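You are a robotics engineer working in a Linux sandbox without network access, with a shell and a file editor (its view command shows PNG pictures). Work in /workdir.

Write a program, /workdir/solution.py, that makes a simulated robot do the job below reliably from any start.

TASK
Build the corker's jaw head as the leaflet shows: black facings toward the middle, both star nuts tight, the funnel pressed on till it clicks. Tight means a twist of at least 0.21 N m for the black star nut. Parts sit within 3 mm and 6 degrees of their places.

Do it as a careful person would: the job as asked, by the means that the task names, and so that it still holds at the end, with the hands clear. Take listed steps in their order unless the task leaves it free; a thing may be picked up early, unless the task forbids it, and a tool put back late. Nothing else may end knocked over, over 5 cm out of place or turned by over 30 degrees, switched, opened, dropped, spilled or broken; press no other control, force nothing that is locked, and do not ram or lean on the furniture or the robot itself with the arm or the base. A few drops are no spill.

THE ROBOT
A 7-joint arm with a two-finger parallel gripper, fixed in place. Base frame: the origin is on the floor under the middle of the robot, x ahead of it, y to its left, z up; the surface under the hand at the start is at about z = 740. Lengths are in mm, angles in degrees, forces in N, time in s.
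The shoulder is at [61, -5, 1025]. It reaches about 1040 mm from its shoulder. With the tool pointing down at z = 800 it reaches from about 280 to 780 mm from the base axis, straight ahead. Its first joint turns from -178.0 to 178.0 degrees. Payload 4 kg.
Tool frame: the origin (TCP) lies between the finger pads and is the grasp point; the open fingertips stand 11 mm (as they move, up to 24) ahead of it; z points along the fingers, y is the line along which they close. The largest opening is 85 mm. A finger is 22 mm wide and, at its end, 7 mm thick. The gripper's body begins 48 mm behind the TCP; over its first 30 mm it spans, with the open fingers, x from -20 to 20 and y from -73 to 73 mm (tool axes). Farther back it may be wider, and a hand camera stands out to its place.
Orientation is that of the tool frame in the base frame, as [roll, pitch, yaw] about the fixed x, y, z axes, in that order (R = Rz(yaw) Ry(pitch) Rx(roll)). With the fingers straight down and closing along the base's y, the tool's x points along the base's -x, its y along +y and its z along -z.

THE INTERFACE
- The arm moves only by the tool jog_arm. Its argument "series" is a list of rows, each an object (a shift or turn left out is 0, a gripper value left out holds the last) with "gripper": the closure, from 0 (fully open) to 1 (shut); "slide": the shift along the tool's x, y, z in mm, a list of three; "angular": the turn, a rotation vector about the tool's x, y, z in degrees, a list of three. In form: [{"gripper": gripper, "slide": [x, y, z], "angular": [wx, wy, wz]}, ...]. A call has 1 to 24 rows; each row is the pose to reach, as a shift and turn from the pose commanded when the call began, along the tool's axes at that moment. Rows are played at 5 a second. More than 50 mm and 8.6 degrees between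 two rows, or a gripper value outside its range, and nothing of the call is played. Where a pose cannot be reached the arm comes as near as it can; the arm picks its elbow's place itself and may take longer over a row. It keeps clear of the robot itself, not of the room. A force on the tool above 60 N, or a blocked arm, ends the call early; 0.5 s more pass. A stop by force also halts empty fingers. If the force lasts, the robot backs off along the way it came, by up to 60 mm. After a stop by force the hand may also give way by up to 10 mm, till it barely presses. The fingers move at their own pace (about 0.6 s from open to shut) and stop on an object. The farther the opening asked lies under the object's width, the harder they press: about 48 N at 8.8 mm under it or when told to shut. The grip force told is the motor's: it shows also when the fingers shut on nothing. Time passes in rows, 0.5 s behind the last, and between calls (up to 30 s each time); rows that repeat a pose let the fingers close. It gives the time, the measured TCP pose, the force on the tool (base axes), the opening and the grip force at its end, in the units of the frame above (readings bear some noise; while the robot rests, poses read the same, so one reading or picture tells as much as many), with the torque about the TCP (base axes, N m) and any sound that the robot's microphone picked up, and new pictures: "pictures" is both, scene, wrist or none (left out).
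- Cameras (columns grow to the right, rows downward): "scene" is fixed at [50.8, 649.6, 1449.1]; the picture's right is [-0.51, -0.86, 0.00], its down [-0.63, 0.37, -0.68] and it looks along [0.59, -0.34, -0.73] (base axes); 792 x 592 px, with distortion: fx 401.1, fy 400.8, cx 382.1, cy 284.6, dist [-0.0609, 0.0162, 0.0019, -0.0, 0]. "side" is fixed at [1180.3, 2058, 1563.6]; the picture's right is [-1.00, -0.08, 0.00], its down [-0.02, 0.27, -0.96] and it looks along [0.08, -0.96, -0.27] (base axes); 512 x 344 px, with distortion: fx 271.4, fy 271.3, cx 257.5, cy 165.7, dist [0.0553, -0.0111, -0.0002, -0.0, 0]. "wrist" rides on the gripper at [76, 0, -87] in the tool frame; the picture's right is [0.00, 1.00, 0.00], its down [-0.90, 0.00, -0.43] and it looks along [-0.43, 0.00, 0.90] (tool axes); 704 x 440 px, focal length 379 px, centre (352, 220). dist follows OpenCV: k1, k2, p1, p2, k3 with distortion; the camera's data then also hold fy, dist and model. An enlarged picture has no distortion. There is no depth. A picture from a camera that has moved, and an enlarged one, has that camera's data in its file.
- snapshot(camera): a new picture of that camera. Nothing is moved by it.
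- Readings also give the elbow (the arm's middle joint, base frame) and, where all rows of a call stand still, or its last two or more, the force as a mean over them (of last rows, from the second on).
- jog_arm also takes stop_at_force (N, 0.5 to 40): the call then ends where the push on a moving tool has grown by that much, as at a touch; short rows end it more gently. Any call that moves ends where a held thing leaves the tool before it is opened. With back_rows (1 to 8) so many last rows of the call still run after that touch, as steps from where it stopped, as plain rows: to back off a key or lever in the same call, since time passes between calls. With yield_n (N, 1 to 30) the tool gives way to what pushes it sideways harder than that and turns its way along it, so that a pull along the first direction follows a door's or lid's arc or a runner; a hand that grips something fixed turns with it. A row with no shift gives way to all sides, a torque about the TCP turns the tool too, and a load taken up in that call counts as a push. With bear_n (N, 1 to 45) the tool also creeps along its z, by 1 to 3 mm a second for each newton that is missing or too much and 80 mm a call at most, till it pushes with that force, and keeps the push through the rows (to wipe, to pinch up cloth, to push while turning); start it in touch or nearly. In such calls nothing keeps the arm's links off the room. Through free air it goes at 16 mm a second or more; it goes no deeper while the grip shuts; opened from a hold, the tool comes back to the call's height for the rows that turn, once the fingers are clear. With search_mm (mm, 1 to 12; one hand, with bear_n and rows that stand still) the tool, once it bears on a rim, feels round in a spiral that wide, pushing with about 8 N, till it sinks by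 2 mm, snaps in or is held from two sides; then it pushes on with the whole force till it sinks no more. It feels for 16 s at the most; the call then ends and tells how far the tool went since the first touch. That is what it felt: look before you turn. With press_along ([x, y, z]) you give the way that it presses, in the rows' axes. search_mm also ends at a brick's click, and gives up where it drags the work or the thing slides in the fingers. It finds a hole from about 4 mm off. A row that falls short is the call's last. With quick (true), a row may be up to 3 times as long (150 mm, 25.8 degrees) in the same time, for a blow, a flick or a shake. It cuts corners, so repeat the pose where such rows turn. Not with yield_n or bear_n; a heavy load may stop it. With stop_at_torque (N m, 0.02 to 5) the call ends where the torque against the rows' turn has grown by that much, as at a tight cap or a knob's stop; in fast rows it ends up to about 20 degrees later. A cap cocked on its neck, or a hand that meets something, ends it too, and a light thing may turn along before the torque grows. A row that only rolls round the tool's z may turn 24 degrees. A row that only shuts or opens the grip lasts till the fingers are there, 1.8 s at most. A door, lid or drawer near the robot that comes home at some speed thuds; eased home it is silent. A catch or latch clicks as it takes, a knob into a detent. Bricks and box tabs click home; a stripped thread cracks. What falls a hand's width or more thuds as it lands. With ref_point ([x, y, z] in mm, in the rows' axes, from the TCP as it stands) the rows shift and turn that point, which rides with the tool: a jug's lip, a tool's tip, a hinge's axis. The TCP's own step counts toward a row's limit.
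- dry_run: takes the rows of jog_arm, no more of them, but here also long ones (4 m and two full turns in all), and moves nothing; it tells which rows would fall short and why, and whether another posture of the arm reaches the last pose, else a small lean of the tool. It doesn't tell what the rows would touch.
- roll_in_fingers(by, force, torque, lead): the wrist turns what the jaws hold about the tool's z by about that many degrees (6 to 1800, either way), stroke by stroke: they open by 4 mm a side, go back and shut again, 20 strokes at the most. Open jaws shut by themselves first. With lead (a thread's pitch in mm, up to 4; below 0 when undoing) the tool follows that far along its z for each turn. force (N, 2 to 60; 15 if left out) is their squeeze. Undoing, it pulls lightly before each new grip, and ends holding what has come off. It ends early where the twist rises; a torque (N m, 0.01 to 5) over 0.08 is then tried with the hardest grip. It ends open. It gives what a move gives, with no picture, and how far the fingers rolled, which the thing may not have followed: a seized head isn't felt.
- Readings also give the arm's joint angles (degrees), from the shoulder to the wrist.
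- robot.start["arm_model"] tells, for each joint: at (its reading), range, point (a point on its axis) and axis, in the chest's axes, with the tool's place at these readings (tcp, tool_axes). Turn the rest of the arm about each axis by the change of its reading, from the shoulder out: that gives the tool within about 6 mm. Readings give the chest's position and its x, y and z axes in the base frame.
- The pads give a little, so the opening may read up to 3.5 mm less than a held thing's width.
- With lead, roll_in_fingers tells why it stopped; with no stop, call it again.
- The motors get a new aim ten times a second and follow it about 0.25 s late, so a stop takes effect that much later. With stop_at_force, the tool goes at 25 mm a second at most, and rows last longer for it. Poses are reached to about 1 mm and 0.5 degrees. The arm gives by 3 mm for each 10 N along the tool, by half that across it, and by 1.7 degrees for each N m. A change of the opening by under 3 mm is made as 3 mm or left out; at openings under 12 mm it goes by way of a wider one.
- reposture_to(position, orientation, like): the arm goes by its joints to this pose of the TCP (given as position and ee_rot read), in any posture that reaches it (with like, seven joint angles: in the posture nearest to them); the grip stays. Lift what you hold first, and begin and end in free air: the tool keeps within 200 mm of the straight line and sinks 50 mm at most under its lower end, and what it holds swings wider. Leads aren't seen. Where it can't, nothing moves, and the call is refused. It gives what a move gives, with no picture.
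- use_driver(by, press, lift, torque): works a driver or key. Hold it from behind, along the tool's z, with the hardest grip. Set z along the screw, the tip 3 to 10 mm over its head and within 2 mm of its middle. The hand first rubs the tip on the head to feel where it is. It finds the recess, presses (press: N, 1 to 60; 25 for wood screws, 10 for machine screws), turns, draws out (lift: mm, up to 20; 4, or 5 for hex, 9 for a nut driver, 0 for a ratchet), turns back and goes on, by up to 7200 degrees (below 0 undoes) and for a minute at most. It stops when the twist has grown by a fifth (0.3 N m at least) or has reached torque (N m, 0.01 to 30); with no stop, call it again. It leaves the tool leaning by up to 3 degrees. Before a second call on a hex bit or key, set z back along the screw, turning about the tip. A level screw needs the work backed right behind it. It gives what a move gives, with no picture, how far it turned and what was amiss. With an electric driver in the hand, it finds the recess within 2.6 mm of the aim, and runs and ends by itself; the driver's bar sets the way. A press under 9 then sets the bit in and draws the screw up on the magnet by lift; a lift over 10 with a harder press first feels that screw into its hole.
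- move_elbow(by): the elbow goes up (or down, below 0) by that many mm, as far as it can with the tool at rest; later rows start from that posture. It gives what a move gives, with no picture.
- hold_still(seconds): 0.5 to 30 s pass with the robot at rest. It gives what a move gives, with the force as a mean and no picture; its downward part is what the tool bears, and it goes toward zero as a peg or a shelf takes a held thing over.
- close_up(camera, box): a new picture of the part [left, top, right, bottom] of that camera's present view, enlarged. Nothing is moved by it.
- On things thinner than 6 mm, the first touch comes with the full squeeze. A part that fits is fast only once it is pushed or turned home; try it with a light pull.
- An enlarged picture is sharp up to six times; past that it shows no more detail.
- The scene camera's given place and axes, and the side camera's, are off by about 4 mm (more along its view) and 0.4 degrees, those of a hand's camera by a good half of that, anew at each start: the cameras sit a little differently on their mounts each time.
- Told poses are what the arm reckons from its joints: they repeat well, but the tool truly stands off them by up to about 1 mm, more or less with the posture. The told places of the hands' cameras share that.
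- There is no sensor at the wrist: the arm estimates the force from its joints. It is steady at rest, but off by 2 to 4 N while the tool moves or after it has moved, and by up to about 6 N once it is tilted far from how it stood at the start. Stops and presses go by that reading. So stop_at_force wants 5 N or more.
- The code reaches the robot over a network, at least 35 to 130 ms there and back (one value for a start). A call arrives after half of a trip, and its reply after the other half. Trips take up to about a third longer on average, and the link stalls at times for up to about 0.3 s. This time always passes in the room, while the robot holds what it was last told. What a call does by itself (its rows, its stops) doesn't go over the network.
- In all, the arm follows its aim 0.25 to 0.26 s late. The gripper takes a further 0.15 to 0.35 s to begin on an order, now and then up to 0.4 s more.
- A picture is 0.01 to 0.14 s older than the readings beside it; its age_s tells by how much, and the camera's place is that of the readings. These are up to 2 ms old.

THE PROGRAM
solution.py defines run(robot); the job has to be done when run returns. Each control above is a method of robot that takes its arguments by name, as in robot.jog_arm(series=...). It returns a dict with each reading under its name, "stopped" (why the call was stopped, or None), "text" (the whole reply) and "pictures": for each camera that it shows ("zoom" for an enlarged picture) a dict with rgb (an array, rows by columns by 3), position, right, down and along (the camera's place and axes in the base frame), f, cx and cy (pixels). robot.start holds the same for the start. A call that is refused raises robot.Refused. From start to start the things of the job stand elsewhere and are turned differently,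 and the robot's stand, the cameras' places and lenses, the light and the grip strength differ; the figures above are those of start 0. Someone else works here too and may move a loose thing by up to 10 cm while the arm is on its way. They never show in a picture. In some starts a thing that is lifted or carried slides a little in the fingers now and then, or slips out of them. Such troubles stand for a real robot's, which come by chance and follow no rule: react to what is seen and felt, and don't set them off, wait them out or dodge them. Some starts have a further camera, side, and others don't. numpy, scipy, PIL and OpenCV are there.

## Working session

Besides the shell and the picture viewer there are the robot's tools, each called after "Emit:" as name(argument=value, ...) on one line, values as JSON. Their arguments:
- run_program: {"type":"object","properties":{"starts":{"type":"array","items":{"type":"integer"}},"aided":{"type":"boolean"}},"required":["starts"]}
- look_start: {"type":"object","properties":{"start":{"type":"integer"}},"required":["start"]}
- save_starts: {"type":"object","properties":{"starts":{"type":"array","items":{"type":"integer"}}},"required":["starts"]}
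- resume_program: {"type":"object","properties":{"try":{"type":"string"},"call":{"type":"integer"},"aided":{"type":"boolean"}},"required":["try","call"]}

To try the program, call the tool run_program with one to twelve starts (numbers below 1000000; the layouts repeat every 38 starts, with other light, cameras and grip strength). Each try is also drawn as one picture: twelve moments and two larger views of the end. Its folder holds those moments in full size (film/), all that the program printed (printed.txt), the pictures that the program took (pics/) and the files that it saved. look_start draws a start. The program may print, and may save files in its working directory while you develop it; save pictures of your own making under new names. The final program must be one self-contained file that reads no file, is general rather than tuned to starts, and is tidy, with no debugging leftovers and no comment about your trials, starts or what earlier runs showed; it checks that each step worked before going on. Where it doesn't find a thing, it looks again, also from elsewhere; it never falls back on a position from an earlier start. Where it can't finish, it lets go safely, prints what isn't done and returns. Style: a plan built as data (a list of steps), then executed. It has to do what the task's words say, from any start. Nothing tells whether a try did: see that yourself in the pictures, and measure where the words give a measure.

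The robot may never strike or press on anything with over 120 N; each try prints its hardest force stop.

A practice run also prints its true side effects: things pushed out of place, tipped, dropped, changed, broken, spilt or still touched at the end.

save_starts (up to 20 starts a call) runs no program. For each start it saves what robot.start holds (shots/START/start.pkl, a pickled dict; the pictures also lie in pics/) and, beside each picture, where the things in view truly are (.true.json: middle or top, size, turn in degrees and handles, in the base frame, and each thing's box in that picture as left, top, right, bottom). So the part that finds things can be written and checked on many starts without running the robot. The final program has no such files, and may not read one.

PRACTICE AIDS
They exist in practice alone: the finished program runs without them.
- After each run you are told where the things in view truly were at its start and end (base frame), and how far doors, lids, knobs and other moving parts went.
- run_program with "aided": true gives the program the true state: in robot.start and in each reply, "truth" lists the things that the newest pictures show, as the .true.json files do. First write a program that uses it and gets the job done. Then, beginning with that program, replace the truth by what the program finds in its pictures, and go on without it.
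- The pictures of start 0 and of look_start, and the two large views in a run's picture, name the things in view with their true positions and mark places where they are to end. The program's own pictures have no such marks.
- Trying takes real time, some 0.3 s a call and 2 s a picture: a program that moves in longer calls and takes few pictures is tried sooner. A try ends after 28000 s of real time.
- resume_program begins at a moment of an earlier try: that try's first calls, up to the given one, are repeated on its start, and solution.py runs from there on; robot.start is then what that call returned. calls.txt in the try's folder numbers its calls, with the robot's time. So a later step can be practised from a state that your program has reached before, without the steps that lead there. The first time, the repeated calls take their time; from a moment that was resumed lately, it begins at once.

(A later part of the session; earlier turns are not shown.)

```bash
cd /workdir && cat dev/p5_job.py; cat dev/dbg.py
```

```text
# ---------------------------------------------------------------- the plan

@dataclass(frozen=True, eq=False)
class Step:
    name: str
    kind: Kind
    seat: np.ndarray    # the part's final pose in the housing's frame
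    entry: float        # how far over its seat it first meets something
    depth: float        # how far the fingertips reach down its sides
    offset: float       # where they hold it, along its x
    finish: str         # the method of Builder that brings it home


PLAN = [
    Step("outlet bush into the bore", BUSH, shift(z=FLOOR - 6), 12, 5.5, 0, "sink"),
    *(Step(f"jaw {k + 1} into the pocket", JAW, turn(z=90 * k) @ shift(22.25, 9.25, FLOOR + 15) @ turn(z=-90),
           30, 12, 9.25, "nest") for k in range(4)),
    *(Step(f"spring {k + 1} into its slot", SPRING, turn(z=90 * k) @ shift(40, 9, FLOOR + 14), 30, 10.5, 4.5, "slot")
      for k in range(4)),
    Step("cover onto the studs", COVER, shift(z=DECK + 4) @ turn(z=90), 16, 7, 0, "lay"),
    *(Step(f"star nut {k + 1} tight", NUT, shift(0, y, LID + 8), 8, 11, 0, "screw")
      for k, y in enumerate((STUD, -STUD))),
    Step("funnel pressed into the cover", FUNNEL, shift(z=LID + 10), 7, 12, 0, "snap"),
]

# Where a part is tried, one place after the other, when it lands on a rim.
AROUND = np.array([(0, 0)] * 2 + [apply(turn(z=angle), radius * Y)[:2] for radius, angles in (
    (0.7, (0, 180, 90, 270)), (1.2, (0, 180, 60, 240, 120, 300))) for angle in angles])


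# ---------------------------------------------------------------- picking

@dataclass
class Grasp:
    tool: np.ndarray
    width: float
    opening: float
    upright: bool       # held as its step needs it


class Picker:
    """Brings a part into the fingers."""

    def __init__(self, arm, bench):
        self.arm, self.bench = arm, bench
        self.held = None                # Thing, its pose in the tool's frame

    def tool_at(self, pose, kind, yaw, lean, width, depth, offset):
        """The tool's pose that holds a part standing at that pose."""
        sine = np.sin(np.radians(lean))
        tips = max(kind.half[2] - depth, 1.5 + 11 * sine - kind.half[2] - (12 if kind is COVER else 0))
        return pose @ turn(z=yaw) @ shift(offset, 0, tips) @ fingers_down(0, lean) @ shift(z=-tip_reach(width))

    def grasps(self, step, thing):
        """(cost, grasp) for the ways to take that part, upright ones first."""
        kind, pose = thing.kind, thing.pose
        own = heading(pose[:, 0])
        yaws = np.arange(0, 360, {0: 15, 360: 180}.get(kind.period, kind.period))
        options = []
        for yaw in yaws:
            for side in ((1, -1) if kind is SPRING else (1,)):
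                offset = step.offset * (np.cos(np.radians(yaw)) if kind is JAW else side)
                tool = self.tool_at(pose, kind, yaw, 0, kind.width, step.depth, offset)
                there = self.seat_tool(step, inv(tool) @ pose)
                spins = abs(self.arm.spin_of(tool)), abs(self.arm.spin_of(there))
                cost = spins[0] / 4 + max(spins[0] - 140, 0) * 3 + max(spins[1] - 120, 0) + 10 * (offset > 0) * (kind is SPRING)
                options.append((cost, Grasp(tool, kind.width, 0, True)))
        ways = [(yaw, kind.width, 0) for yaw in yaws]
        if kind is JAW:
            ways = [(yaw + skew, 2 * kind.half[yaw % 180 == 0], abs(skew)) for yaw in range(0, 360, 90)
                    for skew in (0, -10, 10, -20, 20)]
        for yaw, width, skew in ways:
            spin = abs(wrap(own + yaw - heading(pose[:, 3])))
            for lean in range(0, 65, 5):
                if spin < 70 or lean == 0 and spin < 150:
                    tool = self.tool_at(pose, kind, yaw, lean, width, 1.3 * kind.half[2], 0)
                    options.append((300 + lean + 2 * skew + spin / 10, Grasp(tool, width, 0, False)))
        return sorted(options, key=lambda option: option[0])

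    def seat_tool(self, step, held):
        """The tool's pose that sets a part, held like that, on its seat."""
        kind, seat = step.kind, self.bench.housing @ step.seat
        if kind is SPRING:
            yaws = [0 if held[0, 3] < 0 else 180]
        elif kind is JAW:
            return seat @ inv(held)
        else:
            yaws = [0, 180]
        own = heading(inv(held)[:, 1]) + 90
        tools = [seat @ turn(z=yaw - own) @ inv(held) for yaw in yaws]
        return min(tools, key=lambda tool: abs(self.arm.spin_of(tool) + 20))

    def plan_grasp(self, step, thing):
        gauge = self.bench.clearance_gauge(but=thing)
        best = None
        for cost, grasp in self.grasps(step, thing):
            if best and cost > best[0]:
                break
            if not (self.arm.reaches(grasp.tool) and self.arm.reaches(shift(z=60) @ grasp.tool)):
                continue
            for extra in (22, 10):
                opening = min(grasp.width + extra, FULL_OPENING)
                points = apply(grasp.tool, hand_points(opening))
                room = min(gauge(points), points[:, 2].min() - self.bench.table + 8)
                total = cost + (22 - extra) + 30 * max(8 - room, 0)
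                if room > 0 and (not best or total < best[0]):
                    best = total, Grasp(grasp.tool, grasp.width, opening, grasp.upright)
        if not best:
            raise Trouble(f"the {thing.kind.name} cannot be reached")
        return best[1]

    def choose(self, kind):
        bench = self.bench
        if not any(thing.kind is kind for thing in bench.things):
            bench.survey([kind])
        things = [thing for thing in bench.things if thing.kind is kind]
        if not things:
            raise Trouble(f"no {kind.name} was found")
        return min(things, key=lambda thing: norm(thing.pose[:2, 3]))

    def hover(self, grasp):
        tips = apply(grasp.tool, hand_points(grasp.opening))[:, 2].min()
        return shift(z=self.bench.table + 46 - tips) @ grasp.tool

    def approach(self, step):
        """Stands over a part of that kind, freshly seen, and returns it with its grasp."""
        arm, bench = self.arm, self.bench
        for _ in range(5):
            thing = self.choose(step.kind)
            grasp = self.plan_grasp(step, thing)
            arm.closure = 1 - grasp.opening / FULL_OPENING
            hover = self.hover(grasp)
            arm.travel(hover, hover[2, 3] + 55)
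            view = arm.zoom(thing.pose[:3, 3], 50 + max(thing.kind.half))
            pose, score = fit_part(view, thing.kind, [thing.pose @ turn(z=yaw) for yaw in (0, -4, 4)], 8)
            if score >= GOOD_FIT:
                grasp.tool = shift(*(pose - thing.pose)[:3, 3]) @ grasp.tool if not thing.kind.period \
                    else pose @ inv(thing.pose) @ grasp.tool
                thing.pose = pose if thing.kind.period else shift(*(pose - thing.pose)[:3, 3]) @ thing.pose
                return thing, grasp
            bench.things.remove(thing)
            arm.open_to(FULL_OPENING)
            arm.rise(hover[2, 3] + 90)
            bench.update()
        raise Trouble(f"the {step.kind.name} is never where it was seen")

    def take(self, thing, grasp):
        arm, bench, kind = self.arm, self.bench, thing.kind
        arm.go(self.hover(grasp))
        if arm.feel(grasp.tool, 10) > 2:
            raise Trouble(f"the fingers met something beside the {kind.name}")
        arm.open_to(grasp.width - kind.squeeze)
        bench.things.remove(thing)
        if not -4.5 < arm.opening - grasp.width < 2.5:
            raise Trouble(f"the {kind.name} is not well gripped")
        self.held = Thing(kind, inv(arm.tool) @ thing.pose)
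        self.held.pose[1, 3] = 0
        arm.rise(arm.aim[2, 3] + 60)

    def free_spot(self, kind):
        """The bare place nearest to the hand where a part can be set down and taken again."""
        bench = self.bench
        gauge = bench.clearance_gauge()
        ring = grid((-50, -25, 0, 25, 50), (-50, -25, 0, 25, 50), (bench.table + 5,))
        spots = [apply(turn(z=bearing), (radius, 0, 0)) for radius in range(500, 730, 20) for bearing in range(-50, 60, 2)]
        spots.sort(key=lambda spot: norm(spot[:2] - self.arm.tool[:2, 3]))
        return max(spots, key=lambda spot: min(gauge(ring + spot), 15))

    def set_down(self):
        """Stands the held part on a free spot."""
        arm, bench, kind = self.arm, self.bench, self.held.kind
        spot = self.free_spot(kind)
        pose = arm.tool @ self.held.pose
        yaw = heading(pose[:, 0]) + heading(spot) - heading(pose[:, 3])
        pose = shift(spot[0], spot[1], bench.table + kind.half[2]) @ turn(z=yaw)
        tool = pose @ inv(self.held.pose)
        arm.travel(shift(z=12) @ tool, tool[2, 3] + 90)
        arm.feel(shift(z=-1.5) @ tool, 6)
        self.release(arm.opening + 14)
        bench.things.append(Thing(kind, pose))
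        arm.rise(tool[2, 3] + 60)

    def release(self, opening):
        self.arm.open_to(opening)
        self.held = None

    def fetch(self, step):
        for _ in range(3):
            thing, grasp = self.approach(step)
            self.take(thing, grasp)
            if grasp.upright:
                return
            self.set_down()
        raise Trouble(f"the {step.kind.name} could not be brought near")


# ---------------------------------------------------------------- building

class Builder:
    def __init__(self, robot):
        self.arm = Arm(robot)
        self.bench = Bench(self.arm)
        self.picker = Picker(self.arm, self.bench)
        self.done = []

    def seat(self, step):
        return self.bench.housing @ step.seat

    def sight(self, step):
        """Carries the part over its seat and measures how it sits in the fingers; returns the tool's goal."""
        arm, bench, picker = self.arm, self.bench, self.picker
        goal = picker.seat_tool(step, picker.held.pose)
        arm.travel(shift(z=step.entry + 6) @ goal, bench.housing[2, 3] + 90 + step.kind.half[2])
        part = arm.tool @ picker.held.pose
        view = arm.zoom(part[:3, 3] - 10 * Z, 110 if step.kind is not COVER else 200)
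        view.blockers = [(self.seat(other), np.array(other.kind.half) - 0.5) for other in self.done]
        doubt = (3, 1, 2, 0.5, 2, 1 if step.kind.period else 0)
        slid, score = refine([view], step.kind.edges, part, doubt, arm.tool)
        L('  free', view.n, (inv(arm.tool) @ slid)[:3, 3] - picker.held.pose[:3, 3], turn_of(inv(arm.tool) @ slid @ inv(picker.held.pose)), score)
        if abs(slid[2, 3] - part[2, 3]) > 2 or norm(turn_of(slid @ inv(part))) > 2.5:
            part = slid
        else:
            part, score = refine([view], step.kind.edges, part, (3, 1, 0, 0, 0, doubt[5]), arm.tool)
        L('  inhand', view.n, (inv(arm.tool) @ part)[:3, 3] - picker.held.pose[:3, 3], turn_of(inv(arm.tool) @ part @ inv(picker.held.pose)), score)
        view.blockers.append((part, np.array(step.kind.half) + 0.5))
        housing, score = refine([view], HOUSING_EDGES, bench.housing, (1.5, 1.5, 0, 0, 0, 0.5))
        L('  hoff', (housing - bench.housing)[:3, 3], turn_of(housing @ inv(bench.housing))[2], score)
        picker.held.pose, bench.housing = inv(arm.tool) @ part, housing

    def aim(self, step, x, y, z):
        """The tool's pose that holds the part this far off its seat, in the seat's axes."""
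        seat = self.seat(step)
        return seat @ shift(x, y, z) @ inv(seat) @ self.picker.seat_tool(step, self.picker.held.pose)

    def enter(self, step, rim, aims, force=6.0, depth=2.0):
        """Taps the part down at one aim after the other until it is that deep under the rim's height."""
        for x, y in aims:
            self.arm.go(self.aim(step, x, y, rim + 2.5))
            self.arm.feel(self.aim(step, x, y, rim - depth - 0.35 * force), force, stride=1.2)
            L('  tap', x, y, self.off(step))
            if self.off(step)[2] < rim - depth:
                return
            self.arm.rise(self.arm.aim[2, 3] + 2.5)
        raise Trouble(f"the {step.kind.name} does not find its way in")

    def off(self, step):
        return apply(inv(self.seat(step)), (self.arm.tool @ self.picker.held.pose)[:3, 3])

    def bed(self, step, x=0.0, y=0.0):
        """Slides the entered part down onto its seat and lets go."""
        short = self.arm.feel(self.aim(step, x, y, -0.7), 18)
        L('  bed', short, self.off(step))
        if short > 2.5:
            raise Trouble(f"the {step.kind.name} sticks on its way down")
        self.picker.release(step.kind.width + 5)

    def press(self, point, force, opening=0.0):
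        """Presses there with the fingertips and returns how far over the point they end."""
        arm = self.arm
        goal = shift(*point + tip_reach(opening) * Z) @ fingers_down(heading(arm.aim[:, 0]))
        arm.rise(goal[2, 3] + 14)
        arm.open_to(opening)
        arm.go(shift(z=14) @ goal)
        arm.feel(goal, 6)
        return arm.bear(force, rows=10)["position"][2] - goal[2, 3]

    def sink(self, step):
        self.arm.go(self.aim(step, 0, 0, step.entry + 2.5))
        self.arm.feel(self.aim(step, 0, 0, step.depth + 1), 6, stride=1.2)
        L('  touch', self.off(step))
        self.arm.bear(25, search_mm=2)
        L('  search', self.off(step))
        self.picker.release(step.kind.width + 6)
        L('  pressed', self.press(apply(self.seat(step), 6 * Z), 40))
        self.arm.rise(self.arm.aim[2, 3] + 30)
        self.arm.open_to(40)

    def pass_jaws(self, step, x, y):
        self.arm.go(self.aim(step, x, y, step.entry + 2))
        if self.arm.feel(self.aim(step, x, y, 2.5 - FLOOR), 7) > 2:
            raise Trouble(f"the {step.kind.name} lands on a jaw")

    def nest(self, step):
        """A jaw passes its neighbours with room to spare, closes up to them and slides down along them."""
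        others = [apply(inv(self.seat(step)), self.seat(other)[:3, 3]) for other in self.done if other.kind is JAW]
        ahead = any(x > 20 and y > -30 for x, y, _ in others)
        beside = any(x < 0 and y < -20 for x, y, _ in others)
        self.pass_jaws(step, -2 if ahead else 1.5, 2 if beside else -1.5)
        self.enter(step, -FLOOR, [(0.4 + more if ahead else 1.5 + more, -0.4 - more if beside else -1.5 - more)
                                  for more in (0, 0.5, 1, 1.5)])
        self.arm.go(self.aim(step, -0.3, 0.3, 10))
        self.bed(step, -0.3, 0.3)

    def slot(self, step):
        self.pass_jaws(step, 2, 0)
        self.enter(step, -FLOOR, AROUND * [0.6, 1] - [0.4, 0])
        self.bed(step)

    def lay(self, step):
        self.enter(step, step.entry, AROUND, force=8, depth=3)
        if self.arm.feel(self.aim(step, 0, 0, -0.7), 8) > 1.7:
            L('  touch', self.off(step))
            self.arm.bear(15, search_mm=2)
            L('  search', self.off(step))
        self.bed(step)

    def screw(self, step):
        arm = self.arm
        arm.go(self.aim(step, 0, 0, step.entry + 2))
        arm.feel(self.aim(step, 0, 0, 0), 6, stride=1.2)
        L('  short', self.off(step))
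        rolled = 0
        for _ in range(6):
            reading = arm.roll(by=1800, force=15, torque=0.3, lead=1.25)
            rolled += reading["fingers rolled"]
            L('  height', self.off(step), list(reading))
            if reading["stopped"]: break
        self.picker.release(step.kind.width + 14)
        self.tighten(step)

    def stroke(self, start):
        """Turns the hand by 72 degrees in stages and returns the twist that it reads in the later ones."""
        twists = []
        for angle in range(6, 73, 6):
            self.arm.play([start @ turn(z=angle)] * 2)
            twists.append(self.arm.reading["ft_torque"][2])
        L('  twists', twists)
        return np.mean(twists[3:])

    def tighten(self, step):
        """With the hardest grip the fingers wrench the nut until they slip on it."""
        arm = self.arm
        tips = self.seat(step) @ shift(z=step.kind.half[2] - step.depth)
        start = at_height(shift(*tips[:3, 3]), tips[2, 3] + tip_reach(step.kind.width)) @ fingers_down(40)
        arm.go(start)
        idle = self.stroke(start)
        arm.go(start)
        arm.open_to(0)
        twist = self.stroke(start) - idle
        L('  twist', twist, idle)
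        arm.open_to(step.kind.width + 14)

    def snap(self, step):
        arm = self.arm
        arm.heard = ""
        self.enter(step, step.entry, AROUND, depth=3)
        arm.feel(self.aim(step, 0, 0, -2), 8)
        L('  short', self.off(step))
        self.picker.release(step.kind.width + 10)
        for force in (25, 45):
            L('  pressed', self.press(apply(self.seat(step), step.kind.half[2] * Z), force, 40), arm.heard)
            if "snap" in arm.heard: break

    def check(self, step):
        arm = self.arm
        seat = self.seat(step)
        arm.rise(seat[2, 3] + step.kind.half[2] + 55)
        view = arm.zoom(seat[:3, 3], 100)
        top = step.kind.edges[step.kind.edges[:, 2] > step.kind.half[2] - 1.5]
        pose, score = refine([view], top, seat, (3, 3, 3, 0, 0, 3))
        L('  check', view.n, (pose - seat)[:3, 3], turn_of(inv(seat) @ pose), score)

    def build(self, step):
        L('STEP', step.name)
        self.picker.fetch(step)
        self.sight(step)
        getattr(self, step.finish)(step)
        self.check(step)
        self.bench.wanted[step.kind] -= 1
        self.done.append(step)


def run(robot):
    builder = Builder(robot)
    bench = builder.bench
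    try:
        bench.find_housing(); bench.calibrate(); bench.survey()
        for step in PLAN:
            builder.build(step)
    except Trouble as e:
        print(len(builder.done), e); L('TROUBLE', e)
        builder.arm.move(shift(z=100) @ builder.arm.aim); builder.arm.look()
    builder.arm.move(at_height(builder.arm.aim, 950))

# ======================= development only =======================
import json as _json, time as _time
np.set_printoptions(precision=2, suppress=True, linewidth=200)
_log = open('log.txt', 'w', buffering=1)
def L(*a):
    print(*[np.round(x, 2) if isinstance(x, (np.ndarray, float, np.floating)) else x for x in a], file=_log)
def P6(p):
    return np.r_[p[:3, 3], heading(p[:, 0]), np.degrees(np.arccos(np.clip(p[2, 2], -1, 1)))].round(2)
class _Spy:
    def __init__(s, robot): s._r = robot; s.start = robot.start; s.Refused = robot.Refused; s.n = 0; s.pic = 0
    def __getattr__(s, name):
        def call(**kw):
            r = getattr(s._r, name)(**kw); s.n += 1
            if name in ('snapshot', 'close_up'):
                s.pic += 1; return r
            extra = [l for l in r['text'].split('\n') if not l.startswith(('time', 'position', 'ee_rot', 'force:', 'ft_t', 'width', 'gripper_f', 'joint', 'elbow', 'chest'))]
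            o = {k: v for k, v in kw.items() if k != 'series'}
            L('   .', s.n, name[:4], len(kw.get('series', [])), o or '', r['position'], r['ee_rot'], 'F', r['force'], 'T', r['ft_torque'][2], 'w', r['width'], r['gripper_force'], 'q', [int(q) for q in r['joint angles']], ' | '.join(e[:230] for e in extra))
            return r
        return call
_views = []
_view_of = Arm.view_of
def view_of(self, reading, name):
    v = _view_of(self, reading, name); v.n = self.robot.n
    _views.append(dict(n=v.n, name=name, tool=v.tool.tolist(), opening=v.opening, mount=self.mount.tolist()))
    _json.dump(_views, open('views.json', 'w')); return v
Arm.view_of = view_of
_fit_part = fit_part
def fit_part(view, kind, poses, reach):
    r = _fit_part(view, kind, poses, reach); L('  fit', view.n, kind.name, P6(r[0]), r[1]); return r
_refine = refine
def refine(views, model, pose, *a, **k):
    r = _refine(views, model, pose, *a, **k)
    if model is HOUSING_EDGES: L('  housing', views[0].n, P6(r[0]), r[1])
    return r
_calibrate = Bench.calibrate
def calibrate(self):
    _calibrate(self); L('cal', P6(self.housing), self.arm.mount[:3, 3], turn_of(self.arm.mount))
Bench.calibrate = calibrate
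_run = run
def run(robot):
    t = _time.process_time(); s = _Spy(robot); _run(s); L('pics', s.pic, 'cpu', _time.process_time() - t)
```

```bash
cd /workdir; cat dev/lg.sh dev/ev.sh dev/t.py dev/x2.py; ls runs | tail -8; ls runs/020_start1 runs/020_start1/film
```

```text
#!/bin/bash
# compact log: lg.sh run [from-pattern]
sed -E 's/ q \[[^]]*\]//; s/ +/ /g' runs/$1*/log.txt | awk -v p="${2:-.}" '$0~p{f=1} f' | cut -c1-${3:-260}
#!/bin/bash
# events of a run without the plain moves
/workdir/dev/lg.sh $1 "${2:-STEP}" 420 | grep -vE '^ \. [0-9]+ jog_ [0-9]+ (\[|\{.stop_at_force)|^ housing' | sed -E 's/T -?[0-9.]+ //'
import sys,json,glob,time,os
sys.path.insert(0,'/workdir/dev')
from PIL import Image
exec(''.join(open(f'/workdir/dev/{n}').read() for n in ('p1_geometry.py','p2_view.py')))
np.set_printoptions(precision=2,suppress=True,linewidth=170)
CAM=np.eye(4); CAM[:3,:3]=np.array([[0,1,0],[-0.9032,0,-0.4293],[-0.4293,0,0.9032]]).T; CAM[:3,3]=[76.3,0,-86.6]
def loadv(path,opening=85.,mount=np.eye(4)):
    c=json.load(open(path[:-4]+'.json')); c['rgb']=np.array(Image.open(path).convert('RGB'))
    v=View(c,np.eye(4),opening,mount); v.tool=v.told@inv(CAM); return v
def overlay(v,E,im=None,col=(255,0,255)):
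    im=v.rgb.copy() if im is None else im
    for u in v.pixels(E[v.visible(E),:3]): cv2.circle(im,tuple(np.rint(u).astype(int)),1,col,-1)
    return im
def sheet(ims,cols,out='/workdir/pics/m.png',sc=1):
    ims=[cv2.resize(i,None,fx=sc,fy=sc,interpolation=cv2.INTER_AREA) for i in ims]
    ims+= [ims[0]*0]*(-len(ims)%cols)
    Image.fromarray(np.concatenate([np.concatenate(ims[i:i+cols],1) for i in range(0,len(ims),cols)])).save(out)
NAME={'outlet bush':BUSH,'brass corker jaw':JAW,'red jaw spring':SPRING,'jaw cover':COVER,'black star nut':NUT,'cork guide funnel':FUNNEL}
exec(open('/workdir/dev/p3_arm.py').read()); exec(open('/workdir/dev/p4_bench.py').read())
KN={k.name:k for k in KINDS}
def views_of(run):
    run=glob.glob(f'/workdir/runs/{run}*')[0]
    V=json.load(open(run+'/views.json')); pics=sorted(p for p in glob.glob(run+'/pics/*.png') if not p.split('/')[-1].startswith('000'))
    def get(n):
        v,p=[(v,p) for v,p in zip(V,pics) if v['n']==n][0]
        view=loadv(p,v['opening'],np.array(v['mount'])); view.tool=np.array(v['tool']); view.path=p; return view
    return get
def P6(p):
    return np.r_[p[:3, 3], heading(p[:, 0]), np.degrees(np.arccos(np.clip(p[2, 2], -1, 1)))].round(2)
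def _run(robot):
    arm=Arm(robot); arm.closure=1-44/85.3
    def ny(): return [t['yaw'] for t in arm.reading['truth'] if 'nut' in t['name'] and t['centre'][2]>790]
    arm.go(shift(569.8,75.5,827)@fingers_down(90))
    arm.open_to(0)
    def twist(a):
        r=robot.jog_arm(series=[{'angular':[0,0,a]}]*3); arm.reading=r
        L('TW',a,round(heading(arm.tool[:,0]),1),ny(),r['ft_torque'][2],r['gripper_force'],'HEARD' if 'heard' in r['text'] else '')
    for a in [0]+[3]*25+[-3]*20+[3]*30: twist(a)
    arm.aim=arm.tool; arm.open_to(60); arm.rise(900)
018_start0
019_start0
020_start1
020_start2
020_start3
020_start4
020_start5
020_start6
runs/020_start1:
calls.txt
film
film.png
log.txt
pics
printed.txt
solution.py
views.json

runs/020_start1/film:
00_0s.png
01_23s.png
02_57s.png
03_96s.png
04_122s.png
05_156s.png
06_223s.png
07_277s.png
08_342s.png
09_469s.png
10_765s.png
11_869s.png
```

```bash
cd /workdir && dev/ev.sh runs/020_start1 | cut -c1-170 | head -150
```

```text
sed: can't read runs/runs/020_start1*/log.txt: No such file or directory
```

```bash
cd /workdir && dev/ev.sh 020_start1 | cut -c1-230 | head -130
```

```text
STEP outlet bush into the bore
 fit 54 outlet bush [754.33 162.2 745.36 -1.58 0. ] 0.93
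 free 62 [-0.02 -0.42 1. ] [-0.09 1.34 0. ] 0.99
 inhand 62 [ 0.54 -0.38 0. ] [-0. 0. 0.] 0.93
 hoff [ 0.39 -0.11 0. ] 0.05 0.96
 touch [ 0.51 0.4 10.5 ]
 . 65 jog_ 5 {'bear_n': 25, 'search_mm': 2} [620.9, 98.5, 784.4] [-179.7, 0.4, -0.4] F [1.0, -2.2, 7.1] w 22.9 36.4 mean force: [1.0, -1.6, 9.5] | the tool went since the first touch: [0.3, -0.4, -4.1]
 search [0.59 0.17 6.6 ]
 . 72 jog_ 10 {'bear_n': 40} [621.5, 99.3, 784.1] [180.0, -0.5, -0.8] F [-13.0, -2.4, 38.8] w 0.0 27.1 mean force: [-9.88, -2.2, 29.99]
 pressed -0.2
 check 79 [-1.32 0.24 -2.58] [ 0. 0. -0.] 0.98
STEP jaw 1 into the pocket
 fit 83 jaw [519.2 179.79 754.36 105.41 0. ] 1.0
 free 92 [-1.22 -0.26 0.2 ] [ 0.15 -0.46 0.14] 1.0
 inhand 92 [-1.11 -0.23 0. ] [-0. 0. 0.12] 1.0
 hoff [-0.59 -0.21 0. ] -0.09 0.9
 tap 1.5 -1.5 [ 1.5 -1.34 10.02]
 bed 0.91 [0.04 0.4 0.21]
 check 101 [ 0.17 0.18 -0.82] [ 0. 0. -0.06] 1.0
STEP jaw 2 into the pocket
 fit 105 jaw [616.67 284.34 754.36 33.95 0. ] 0.97
 free 113 [-0.37 -0.7 -0.27] [-0.15 -0.82 -0.35] 0.9
 inhand 113 [-0.73 -0.74 0. ] [-0. 0. -0.21] 0.9
 hoff [0.06 0.04 0. ] 0.03 0.93
 tap 0.4 -1.5 [ 0.12 -1.23 9.93]
 bed 0.8 [-0.03 0.41 0.11]
 check 122 [-0.13 0.22 -0.4 ] [ 0. 0. -0.26] 0.95
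STEP jaw 3 into the pocket
 fit 126 jaw [693.54 291.66 754.36 -58.76 0. ] 1.0
 free 134 [ 0.39 -0.46 0.27] [ 0.32 -0.4 -0.32] 0.97
 inhand 134 [ 0.63 -0.4 0. ] [-0. 0. -0.36] 0.98
 hoff [-0.24 0.05 0. ] -0.06 0.64
 tap 0.4 -1.5 [ 0.34 -1.54 9.58]
 bed 0.5 [-0.3 -0.2 -0.17]
 check 143 [0.54 0.9 1.1 ] [ 0. 0. -0.21] 0.98
STEP jaw 4 into the pocket
 fit 147 jaw [824.61 239.78 754.36 43.48 0. ] 0.81
 fit 161 jaw [658.86 292.95 754.36 51.87 0. ] 0.99
 free 169 [-0.21 0.28 -0.5 ] [-0.16 -0.77 0.17] 0.98
 inhand 169 [-0.53 0.22 -0. ] [0. 0. 0.34] 1.0
 hoff [-0.44 -0.08 0. ] 0.19 0.85
 tap 0.4 -0.4 [ 0.38 -0.28 9.68]
 bed 0.7 [-0.22 0.35 -0.02]
 check 178 [-0.95 0.11 1.57] [0. 0. 0.34] 0.95
STEP spring 1 into its slot
 fit 182 spring [432.18 96.01 753.36 -6.61 0. ] 1.0
 free 190 [ 0.68 -0.66 0.2 ] [-0.04 0.8 0. ] 0.75
 inhand 190 [ 0.85 -0.66 0. ] [-0. 0. 0.] 0.75
 hoff [0.94 0.05 0. ] -0.25 0.54
 tap -0.4 0.0 [-0.74 0.3 8.89]
 bed 0.4 [-0.14 0.06 -0.31]
 check 198 [0.5 0.49 1.39] [ 0. 0. -0.] 1.0
STEP spring 2 into its slot
 fit 202 spring [473.68 116.49 753.36 -4.47 0. ] 1.0
 free 210 [ 0.46 0.15 -0.77] [-0.14 -0.26 -0. ] 1.0
 inhand 210 [-0.04 0.14 0. ] [ 0. -0. -0.] 1.0
 hoff [-0.35 -0.27 0. ] 0.07 0.43
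 tap -0.4 0.0 [-0.77 -0.15 10.09]
 bed 0.9 [ 0.09 -0.39 0.21]
 check 218 [ 0.3 -0.18 1.01] [ 0. 0. -0.] 1.0
STEP spring 3 into its slot
 fit 222 spring [513.75 -68.34 753.36 11.17 0. ] 1.0
 free 230 [-0.28 -0.55 0.66] [-0.3 1.3 -0. ] 0.95
 inhand 230 [ 0.16 -0.57 0. ] [-0. 0. -0.] 0.91
 hoff [0.57 0.02 0. ] -0.09 0.65
 tap -0.4 0.0 [-0.98 0.15 10.21]
 bed 0.6 [-0.04 -0.39 -0.11]
 check 238 [0.09 0.5 0.73] [ 0. 0. -0.] 1.0
STEP spring 4 into its slot
 fit 242 spring [ 649.73 -202.23 753.36 11.78 0. ] 1.0
 free 250 [ 0.73 -0.05 -0.44] [0.09 0.17 0. ] 1.0
 inhand 250 [ 0.44 -0.09 -0. ] [-0. -0. 0.] 1.0
 hoff [-0.55 0.28 0. ] 0.12 0.39
 tap -0.4 0.0 [-0.2 -0.29 10.2 ]
 bed 0.5 [-0.5 0. -0.2]
 check 258 [0.17 1.3 1.27] [0. 0. 0.] 1.0
STEP cover onto the studs
 fit 262 cover [ 738.11 -118.28 755.36 100.3 0. ] 0.99
 free 270 [ 0.19 -0. -0.29] [-0.03 0.41 -0.01] 1.0
 inhand 270 [ 0.04 -0. 0. ] [-0. 0. -0.02] 0.99
 hoff [0.4 0.09 0. ] -0.07 0.2
 tap 0.0 0.0 [ 0.24 -0.21 10.1 ]
 touch [ 0.41 -0.31 5.7 ]
 . 274 jog_ 5 {'bear_n': 15, 'search_mm': 2} [622.0, 99.1, 811.3] [-179.8, 0.3, -90.1] F [-5.7, 1.6, 6.6] w 56.0 31.1 mean force: [-0.56, -1.02, 5.42] | the tool went since the first touch: [0.7, -0.1, -0.3]
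 search [ 0.26 -1.34 0.1 ]
 bed 0.8 [ 0.26 -1.2 0.1 ]
 check 280 [ 1.07 -0.15 1. ] [0. 0. 0.15] 0.98
STEP star nut 1 tight
 fit 284 star nut [ 562.61 -229.41 747.36 9.43 0. ] 0.96
 free 292 [-0.79 -0.99 1.44] [-0.09 -0.2 -0.05] 1.0
 inhand 292 [ 0.31 -0.87 0. ] [ 0. -0. 0.17] 0.96
 hoff [0.11 0.46 0. ] -0.02 0.18
 short [-0.22 -0.02 7. ]
 . 295 roll 0 {'by': 1800, 'force': 15, 'torque': 0.3, 'lead': 1.25} [622.0, 174.5, 833.1] [179.5, -0.2, -170.4] F [2.2, -0.8, -1.7] w 44.5 0.2 mean force: [2.31, -0.92, -1.66] | fingers rolled: 890.0 | strokes: 6
 height [ 0.33 -1.64 6.4 ] ['stopped', 'text', 'time', 'position', 'ee_rot', 'force', 'mean force', 'ft_torque', 'width', 'gripper_force', 'joint angles', 'elbow', 'chest position', 'chest axes', 'fingers rolled', 'strokes', 'trut
 . 296 roll 0 {'by': 1800, 'force': 15, 'torque': 0.3, 'lead': 1.25} [621.7, 174.7, 831.5] [179.2, -0.6, -170.8] F [1.5, -1.0, -0.1] w 44.5 0.1 mean force: [1.58, -1.13, -0.12] | fingers rolled: 720.0 | strokes: 5
 height [-0.13 -1.36 4.8 ] ['stopped', 'text', 'time', 'position', 'ee_rot', 'force', 'mean force', 'ft_torque', 'width', 'gripper_force', 'joint angles', 'elbow', 'chest position', 'chest axes', 'fingers rolled', 'strokes', 'trut
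 . 297 roll 0 {'by': 1800, 'force': 15, 'torque': 0.3, 'lead': 1.25} [621.7, 173.8, 831.1] [-179.9, 0.7, -84.6] F [1.8, -0.5, -1.6] w 44.5 0.0 mean force: [1.61, -0.46, -1.65] | fingers rolled: 321.0 | strokes: 4 | stopped: the tw
 height [ 1.3 -1.64 4.4 ] ['stopped', 'text', 'time', 'position', 'ee_rot', 'force', 'mean force', 'ft_torque', 'width', 'gripper_force', 'joint angles', 'elbow', 'chest position', 'chest axes', 'fingers rolled', 'strokes', 'truth
 twists [-0.05, -0.06, 0.02, -0.01, -0.01, -0.03, -0.07, -0.1, -0.03, -0.11, -0.11, -0.03]
 twists [0.4, 0.26, 0.09, 0.48, 0.51, 0.61, 0.47, 0.23, 0.11, 0.29, 0.44, 0.48]
 twist 0.46 -0.06
 check 328 [-0.11 0.15 -0.53] [0. 0. 0.94] 0.61
STEP star nut 2 tight
 fit 331 star nut [ 684.65 -251.96 747.36 32.83 0. ] 0.91
 fit 345 star nut [ 647.73 -209.81 747.36 34.32 0. ] 1.0
 free 353 [-1.31 -0.45 2.07] [-0.01 -0.28 -0.16] 1.0
 inhand 353 [-1.31 -0.45 2.07] [-0.01 -0.28 -0.16] 1.0
 hoff [ 0.56 -0.57 0. ] -0.08 0.19
 short [-1.01 0.27 5.22]
 . 356 roll 0 {'by': 1800, 'force': 15, 'torque': 0.3, 'lead': 1.25} [621.7, 23.1, 833.0] [-179.2, 0.1, 169.1] F [1.6, 0.1, -0.2] w 44.5 0.0 mean force: [1.56, 0.18, -0.28] | fingers rolled: 910.0 | strokes: 6
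 height [ 1.83 -0.67 4.64] ['stopped', 'text', 'time', 'position', 'ee_rot', 'force', 'mean force', 'ft_torque', 'width', 'gripper_force', 'joint angles', 'elbow', 'chest position', 'chest axes', 'fingers rolled', 'strokes', 'trut
 . 357 roll 0 {'by': 1800, 'force': 15, 'torque': 0.3, 'lead': 1.25} [621.2, 22.4, 832.7] [-179.1, 0.3, 169.6] F [1.3, -1.0, -1.2] w 44.5 0.1 mean force: [0.61, -1.0, -0.99] | fingers rolled: 720.0 | strokes: 5
 height [ 1.42 -1.42 4.34] ['stopped', 'text', 'time', 'position', 'ee_rot', 'force', 'mean force', 'ft_torque', 'width', 'gripper_force', 'joint angles', 'elbow', 'chest position', 'chest axes', 'fingers rolled', 'strokes', 'trut
 . 358 roll 0 {'by': 1800, 'force': 15, 'torque': 0.3, 'lead': 1.25} [620.6, 22.9, 833.1] [179.4, -1.0, -81.0] F [1.9, -0.2, -1.2] w 44.5 0.0 mean force: [1.72, -0.34, -1.12] | fingers rolled: 296.0 | strokes: 4 | stopped: the twi
 height [-0.24 0.9 4.71] ['stopped', 'text', 'time', 'position', 'ee_rot', 'force', 'mean force', 'ft_torque', 'width', 'gripper_force', 'joint angles', 'elbow', 'chest position', 'chest axes', 'fingers rolled', 'strokes', 'truth'
 twists [0.0, 0.02, 0.0, 0.06, -0.04, 0.0, 0.03, 0.06, 0.06, 0.08, 0.03, 0.05]
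 twists [0.51, 0.12, 0.05, 0.34, 0.16, 0.51, 0.54, 0.26, 0.35, -0.06, 0.41, 0.5]
 twist 0.3 0.04
 check 389 [-1.21 0.57 -0.35] [0. 0. 1.35] 0.61
STEP funnel pressed into the cover
 fit 392 funnel [757.45 58.87 756.36 2.32 0. ] 0.72
 free 400 [ 0.34 -0.65 -0.13] [-0.1 0.89 0. ] 0.64
 inhand 400 [ 0.11 -0.67 0. ] [-0. 0. 0.] 0.64
 hoff [-0.71 0.09 0. ] 0.01 0.21
 tap 0.0 0.0 [0.45 0.31 2.1 ]
 short [0.85 0.41 1.9 ]
 . 409 jog_ 10 {'bear_n': 25} [621.0, 99.2, 848.5] [179.9, -0.4, -0.5] F [-7.8, -2.8, 25.5] w 38.3 9.2 mean force: [-6.03, -1.91, 22.15] | heard: snap
 pressed 0.79 snap
TROUBLE the move was stopped: stopped in row 2: the held thing left the tool; the commanded pose is now the measured one
```

View /workdir/runs/020_start1/film.png

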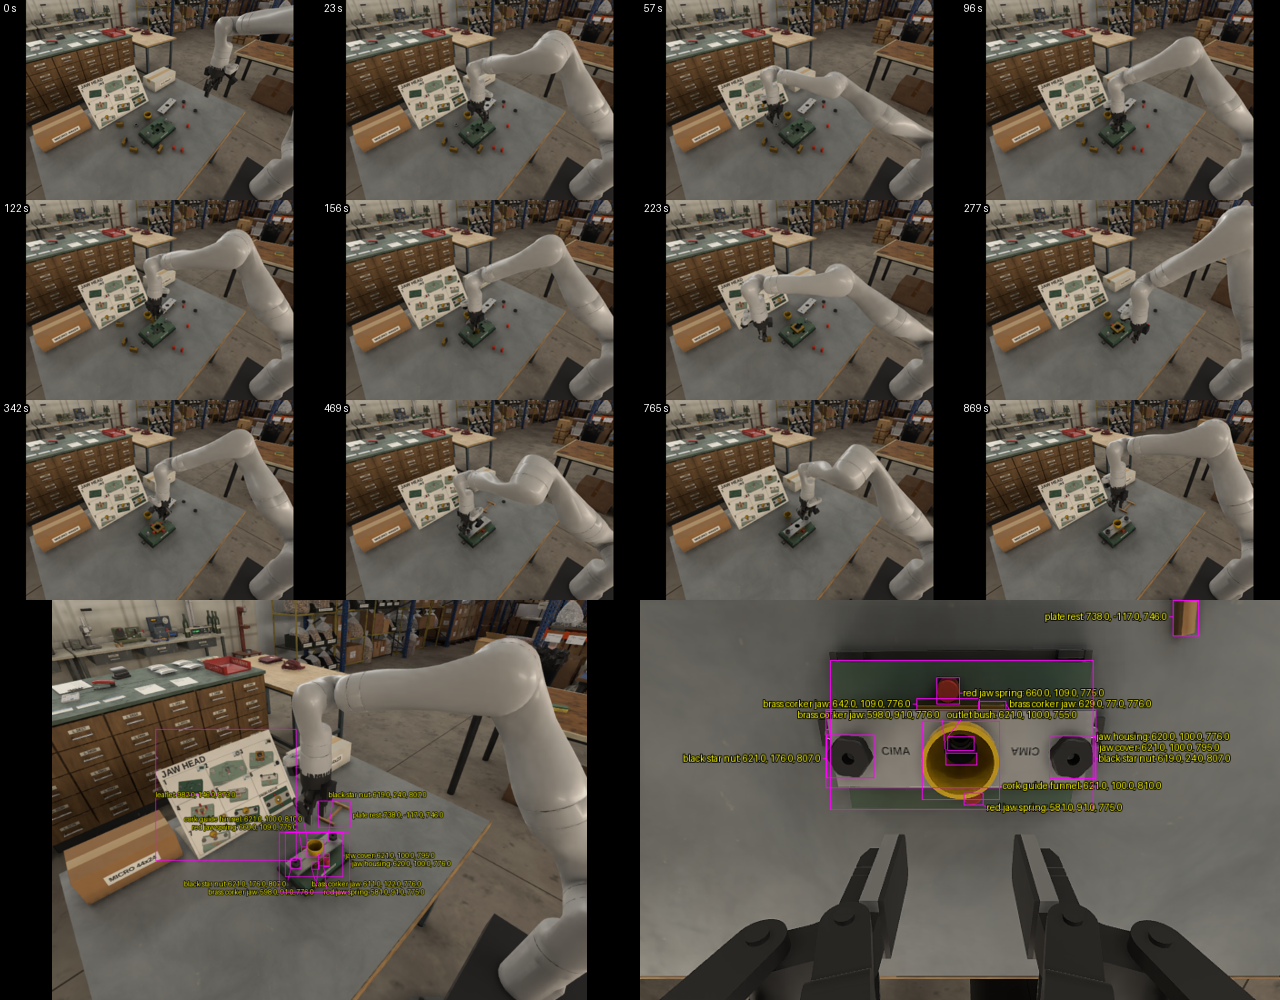

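```bash
cd /workdir && ls -la --time-style=full-iso runs/020_start*/log.txt runs/020_start*/solution.py | cut -c30-; for s in 3 4 5; do dev/lg.sh 020_start$s "STEP outlet" 330 | grep -A7 hoff | head -8 | sed 's/stops so far.*//' ; echo; done; dev/lg.sh 020_start6 "STEP" 300 | tail -14; tail -3 runs/020_start1/log.txt
```

```text
3 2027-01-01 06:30:12.009275054 +0000 runs/020_start1/log.txt
4 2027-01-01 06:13:42.966736930 +0000 runs/020_start1/solution.py
6 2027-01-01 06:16:47.657241127 +0000 runs/020_start2/log.txt
4 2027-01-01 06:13:24.388748902 +0000 runs/020_start2/solution.py
0 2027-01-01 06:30:52.989276782 +0000 runs/020_start3/log.txt
4 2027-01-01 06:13:41.155273284 +0000 runs/020_start3/solution.py
5 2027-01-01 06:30:11.997275053 +0000 runs/020_start4/log.txt
4 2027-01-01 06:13:23.939283610 +0000 runs/020_start4/solution.py
8 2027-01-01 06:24:05.773259606 +0000 runs/020_start5/log.txt
4 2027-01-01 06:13:23.937278459 +0000 runs/020_start5/solution.py
7 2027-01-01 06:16:06.829239405 +0000 runs/020_start6/log.txt
4 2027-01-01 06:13:24.159257548 +0000 runs/020_start6/solution.py
 hoff [0.5 0.14 0. ] 0.1 0.94
 . 78 jog_ 1 [619.6, 149.2, 794.0] [-179.6, 0.1, 0.0] F [-1.9, 0.9, -0.9] T 0.01 w 22.8 40.1 
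 . 79 jog_ 7 {'stop_at_force': 6} [619.8, 149.5, 785.4] [-179.6, 0.1, 0.0] F [-1.4, 0.3, -2.5] T 0.04 w 22.8 40.2 
 touch [-0.3 0.13 5.81]
 . 80 jog_ 5 {'bear_n': 25, 'search_mm': 2} [621.3, 150.6, 785.0] [-179.9, 0.1, 0.3] F [-3.2, -0.1, 0.8] T 0.18 w 22.8 40.0 mean force: [-2.58, -0.04, 7.74] | the tool went since the first touch: [0.4, 0.7, -0.1] | 
 search [1.2 1.09 5.4 ]
 . 81 jog_ 1 [621.3, 150.4, 784.8] [-180.0, 0.1, 0.3] F [-1.5, 0.1, -0.1] T 0.34 w 28.8 0.1 mean force: [-1.66, 0.31, 0.34] | 
 . 82 jog_ 1 [621.9, 150.3, 798.6] [-179.9, 0.0, 0.3] F [-0.7, 2.3, -1.9] T 0.07 w 28.8 0.0 

 hoff [0.02 0.15 0. ] 0.09 0.88
 . 63 jog_ 1 [570.7, -1.0, 794.3] [179.8, -0.1, 0.0] F [0.2, -2.3, 0.2] T 0.02 w 22.9 46.3 
 . 64 jog_ 7 {'stop_at_force': 6} [571.1, -0.6, 786.3] [179.7, -0.1, 0.1] F [-0.3, -1.1, -0.7] T 0.05 w 22.9 46.0 
 touch [0.87 0.26 6.7 ]
 . 65 jog_ 5 {'bear_n': 25, 'search_mm': 2} [571.7, -0.3, 785.4] [179.8, -0.1, 0.1] F [0.0, -1.6, -0.9] T -0.1 w 22.9 46.3 mean force: [-2.55, -1.08, 5.54] | the tool went since the first touch: [0.5, 0.3, 0.2] | 
 search [1.47 0.6 5.8 ]
 . 66 jog_ 1 [571.5, -0.4, 785.4] [179.8, -0.1, 0.1] F [-0.4, -2.2, -1.3] T -0.15 w 28.5 0.0 mean force: [-0.37, -2.13, -1.03] | 
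 . 67 jog_ 1 [571.6, -1.1, 799.5] [179.8, -0.1, 0.1] F [-0.7, -1.4, -1.2] T -0.13 w 28.5 0.0 

 hoff [-0.11 -0.04 0. ] 0.11 0.95
 . 70 jog_ 1 [571.4, -0.0, 793.7] [-179.9, 0.0, 0.0] F [-0.2, -0.2, 1.2] T 0.07 w 22.7 42.5 
 . 71 jog_ 7 {'stop_at_force': 6} [571.3, -0.0, 789.8] [-179.9, 0.0, 0.4] F [0.3, -1.0, 1.4] T 0.01 w 22.7 42.3 stopped in row 7: the force on the tool changed by as much as was asked; the commanded pose now lies on the row's line, as far along as the tool got
 touch [ 0.31 0.3 10.3 ]
 . 72 jog_ 5 {'bear_n': 25, 'search_mm': 2} [571.6, 0.5, 784.8] [-179.8, 0.1, 1.8] F [-0.7, -0.3, 0.6] T -0.01 w 22.7 41.9 mean force: [-1.73, -0.55, 11.98] | the tool went since the first touch: [0.2, 0.3, -5.0] | 
 search [0.55 0.8 5.3 ]
 . 73 jog_ 1 [571.5, 0.5, 784.7] [-179.8, 0.1, 1.8] F [-0.4, -0.8, 1.3] T 0.03 w 28.4 0.1 mean force: [-0.58, -0.71, 1.15] | 
 . 74 jog_ 1 [571.6, -0.3, 798.5] [-179.8, 0.1, 1.8] F [-0.9, 0.2, 1.2] T -0.08 w 28.4 0.1 

 check 98 [ 0.52 -0.78 1.44] [ 0. 0. -0.54] 0.97
STEP jaw 2 into the pocket
 . 99 jog_ 1 [642.2, 100.0, 857.9] [180.0, 0.3, -90.3] F [-0.1, 0.5, -0.4] T -0.06 w 66.0 0.1 
 . 100 jog_ 8 [769.0, 108.0, 857.5] [-180.0, 0.2, -30.5] F [-0.4, 1.2, 1.4] T 0.02 w 66.0 0.0 
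 . 101 jog_ 2 [768.7, 108.3, 803.5] [-180.0, 0.2, -30.6] F [0.0, -1.4, 0.8] T 0.26 w 66.0 0.1 
 fit 102 jaw [769.21 107.77 755.06 59.68 0. ] 1.0
 . 103 jog_ 1 [769.1, 107.5, 802.7] [180.0, 0.2, -30.1] F [-1.5, -0.6, 0.1] T 0.1 w 66.0 0.1 
 . 104 jog_ 13 {'stop_at_force': 10} [769.0, 108.0, 771.8] [180.0, 0.2, -30.1] F [0.8, 0.9, 0.8] T 0.23 w 66.0 0.1 
 . 105 jog_ 1 [769.0, 108.1, 772.0] [-179.9, 0.2, -30.1] F [0.3, 0.7, 1.6] T 0.23 w 44.0 31.6 mean force: [0.52, 0.73, 1.37]
 . 106 jog_ 3 [769.6, 108.0, 832.9] [180.0, 0.2, -30.1] F [-0.3, -1.3, -0.9] T 0.02 w 34.8 0.2 stopped in row 3: the held thing left the tool; the commanded pose is now the measured one
TROUBLE the move was stopped: stopped in row 3: the held thing left the tool; the commanded pose is now the measured one
 . 107 jog_ 3 [767.4, 107.3, 888.0] [-179.8, -0.1, -30.1] F [1.2, 1.4, 0.3] T 0.05 w 34.8 0.0 out of reach, approached as far as the arm can: row 2 (row 2: joint 4 at its end (1 is at the shoulder); short by 12.0 mm and 0.0 degrees)
 . 109 jog_ 2 [765.4, 107.7, 906.0] [-179.6, -0.6, -30.1] F [0.3, 1.1, -1.5] T 0.07 w 34.8 0.1 out of reach, approached as far as the arm can: row 1 (row 1: joint 4 at its end (1 is at the shoulder); short by 10.0 mm and 0.0 degrees)
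pics 35 cpu 7.27
   . 414 jog_ 3  [620.3, 98.3, 978.6] [179.9, -0.1, -0.5] F [1.7, -1.2, -0.4] T 0.1 w 40.0 0.1 q [10, 38, 0, 63, 0, 77, -10] 
   . 416 jog_ 1  [621.5, 98.4, 950.5] [180.0, -0.1, -0.5] F [1.8, -1.8, -0.6] T -0.06 w 40.0 0.0 q [10, 39, 0, 66, 0, 73, -10] 
pics 72 cpu 13.62
```

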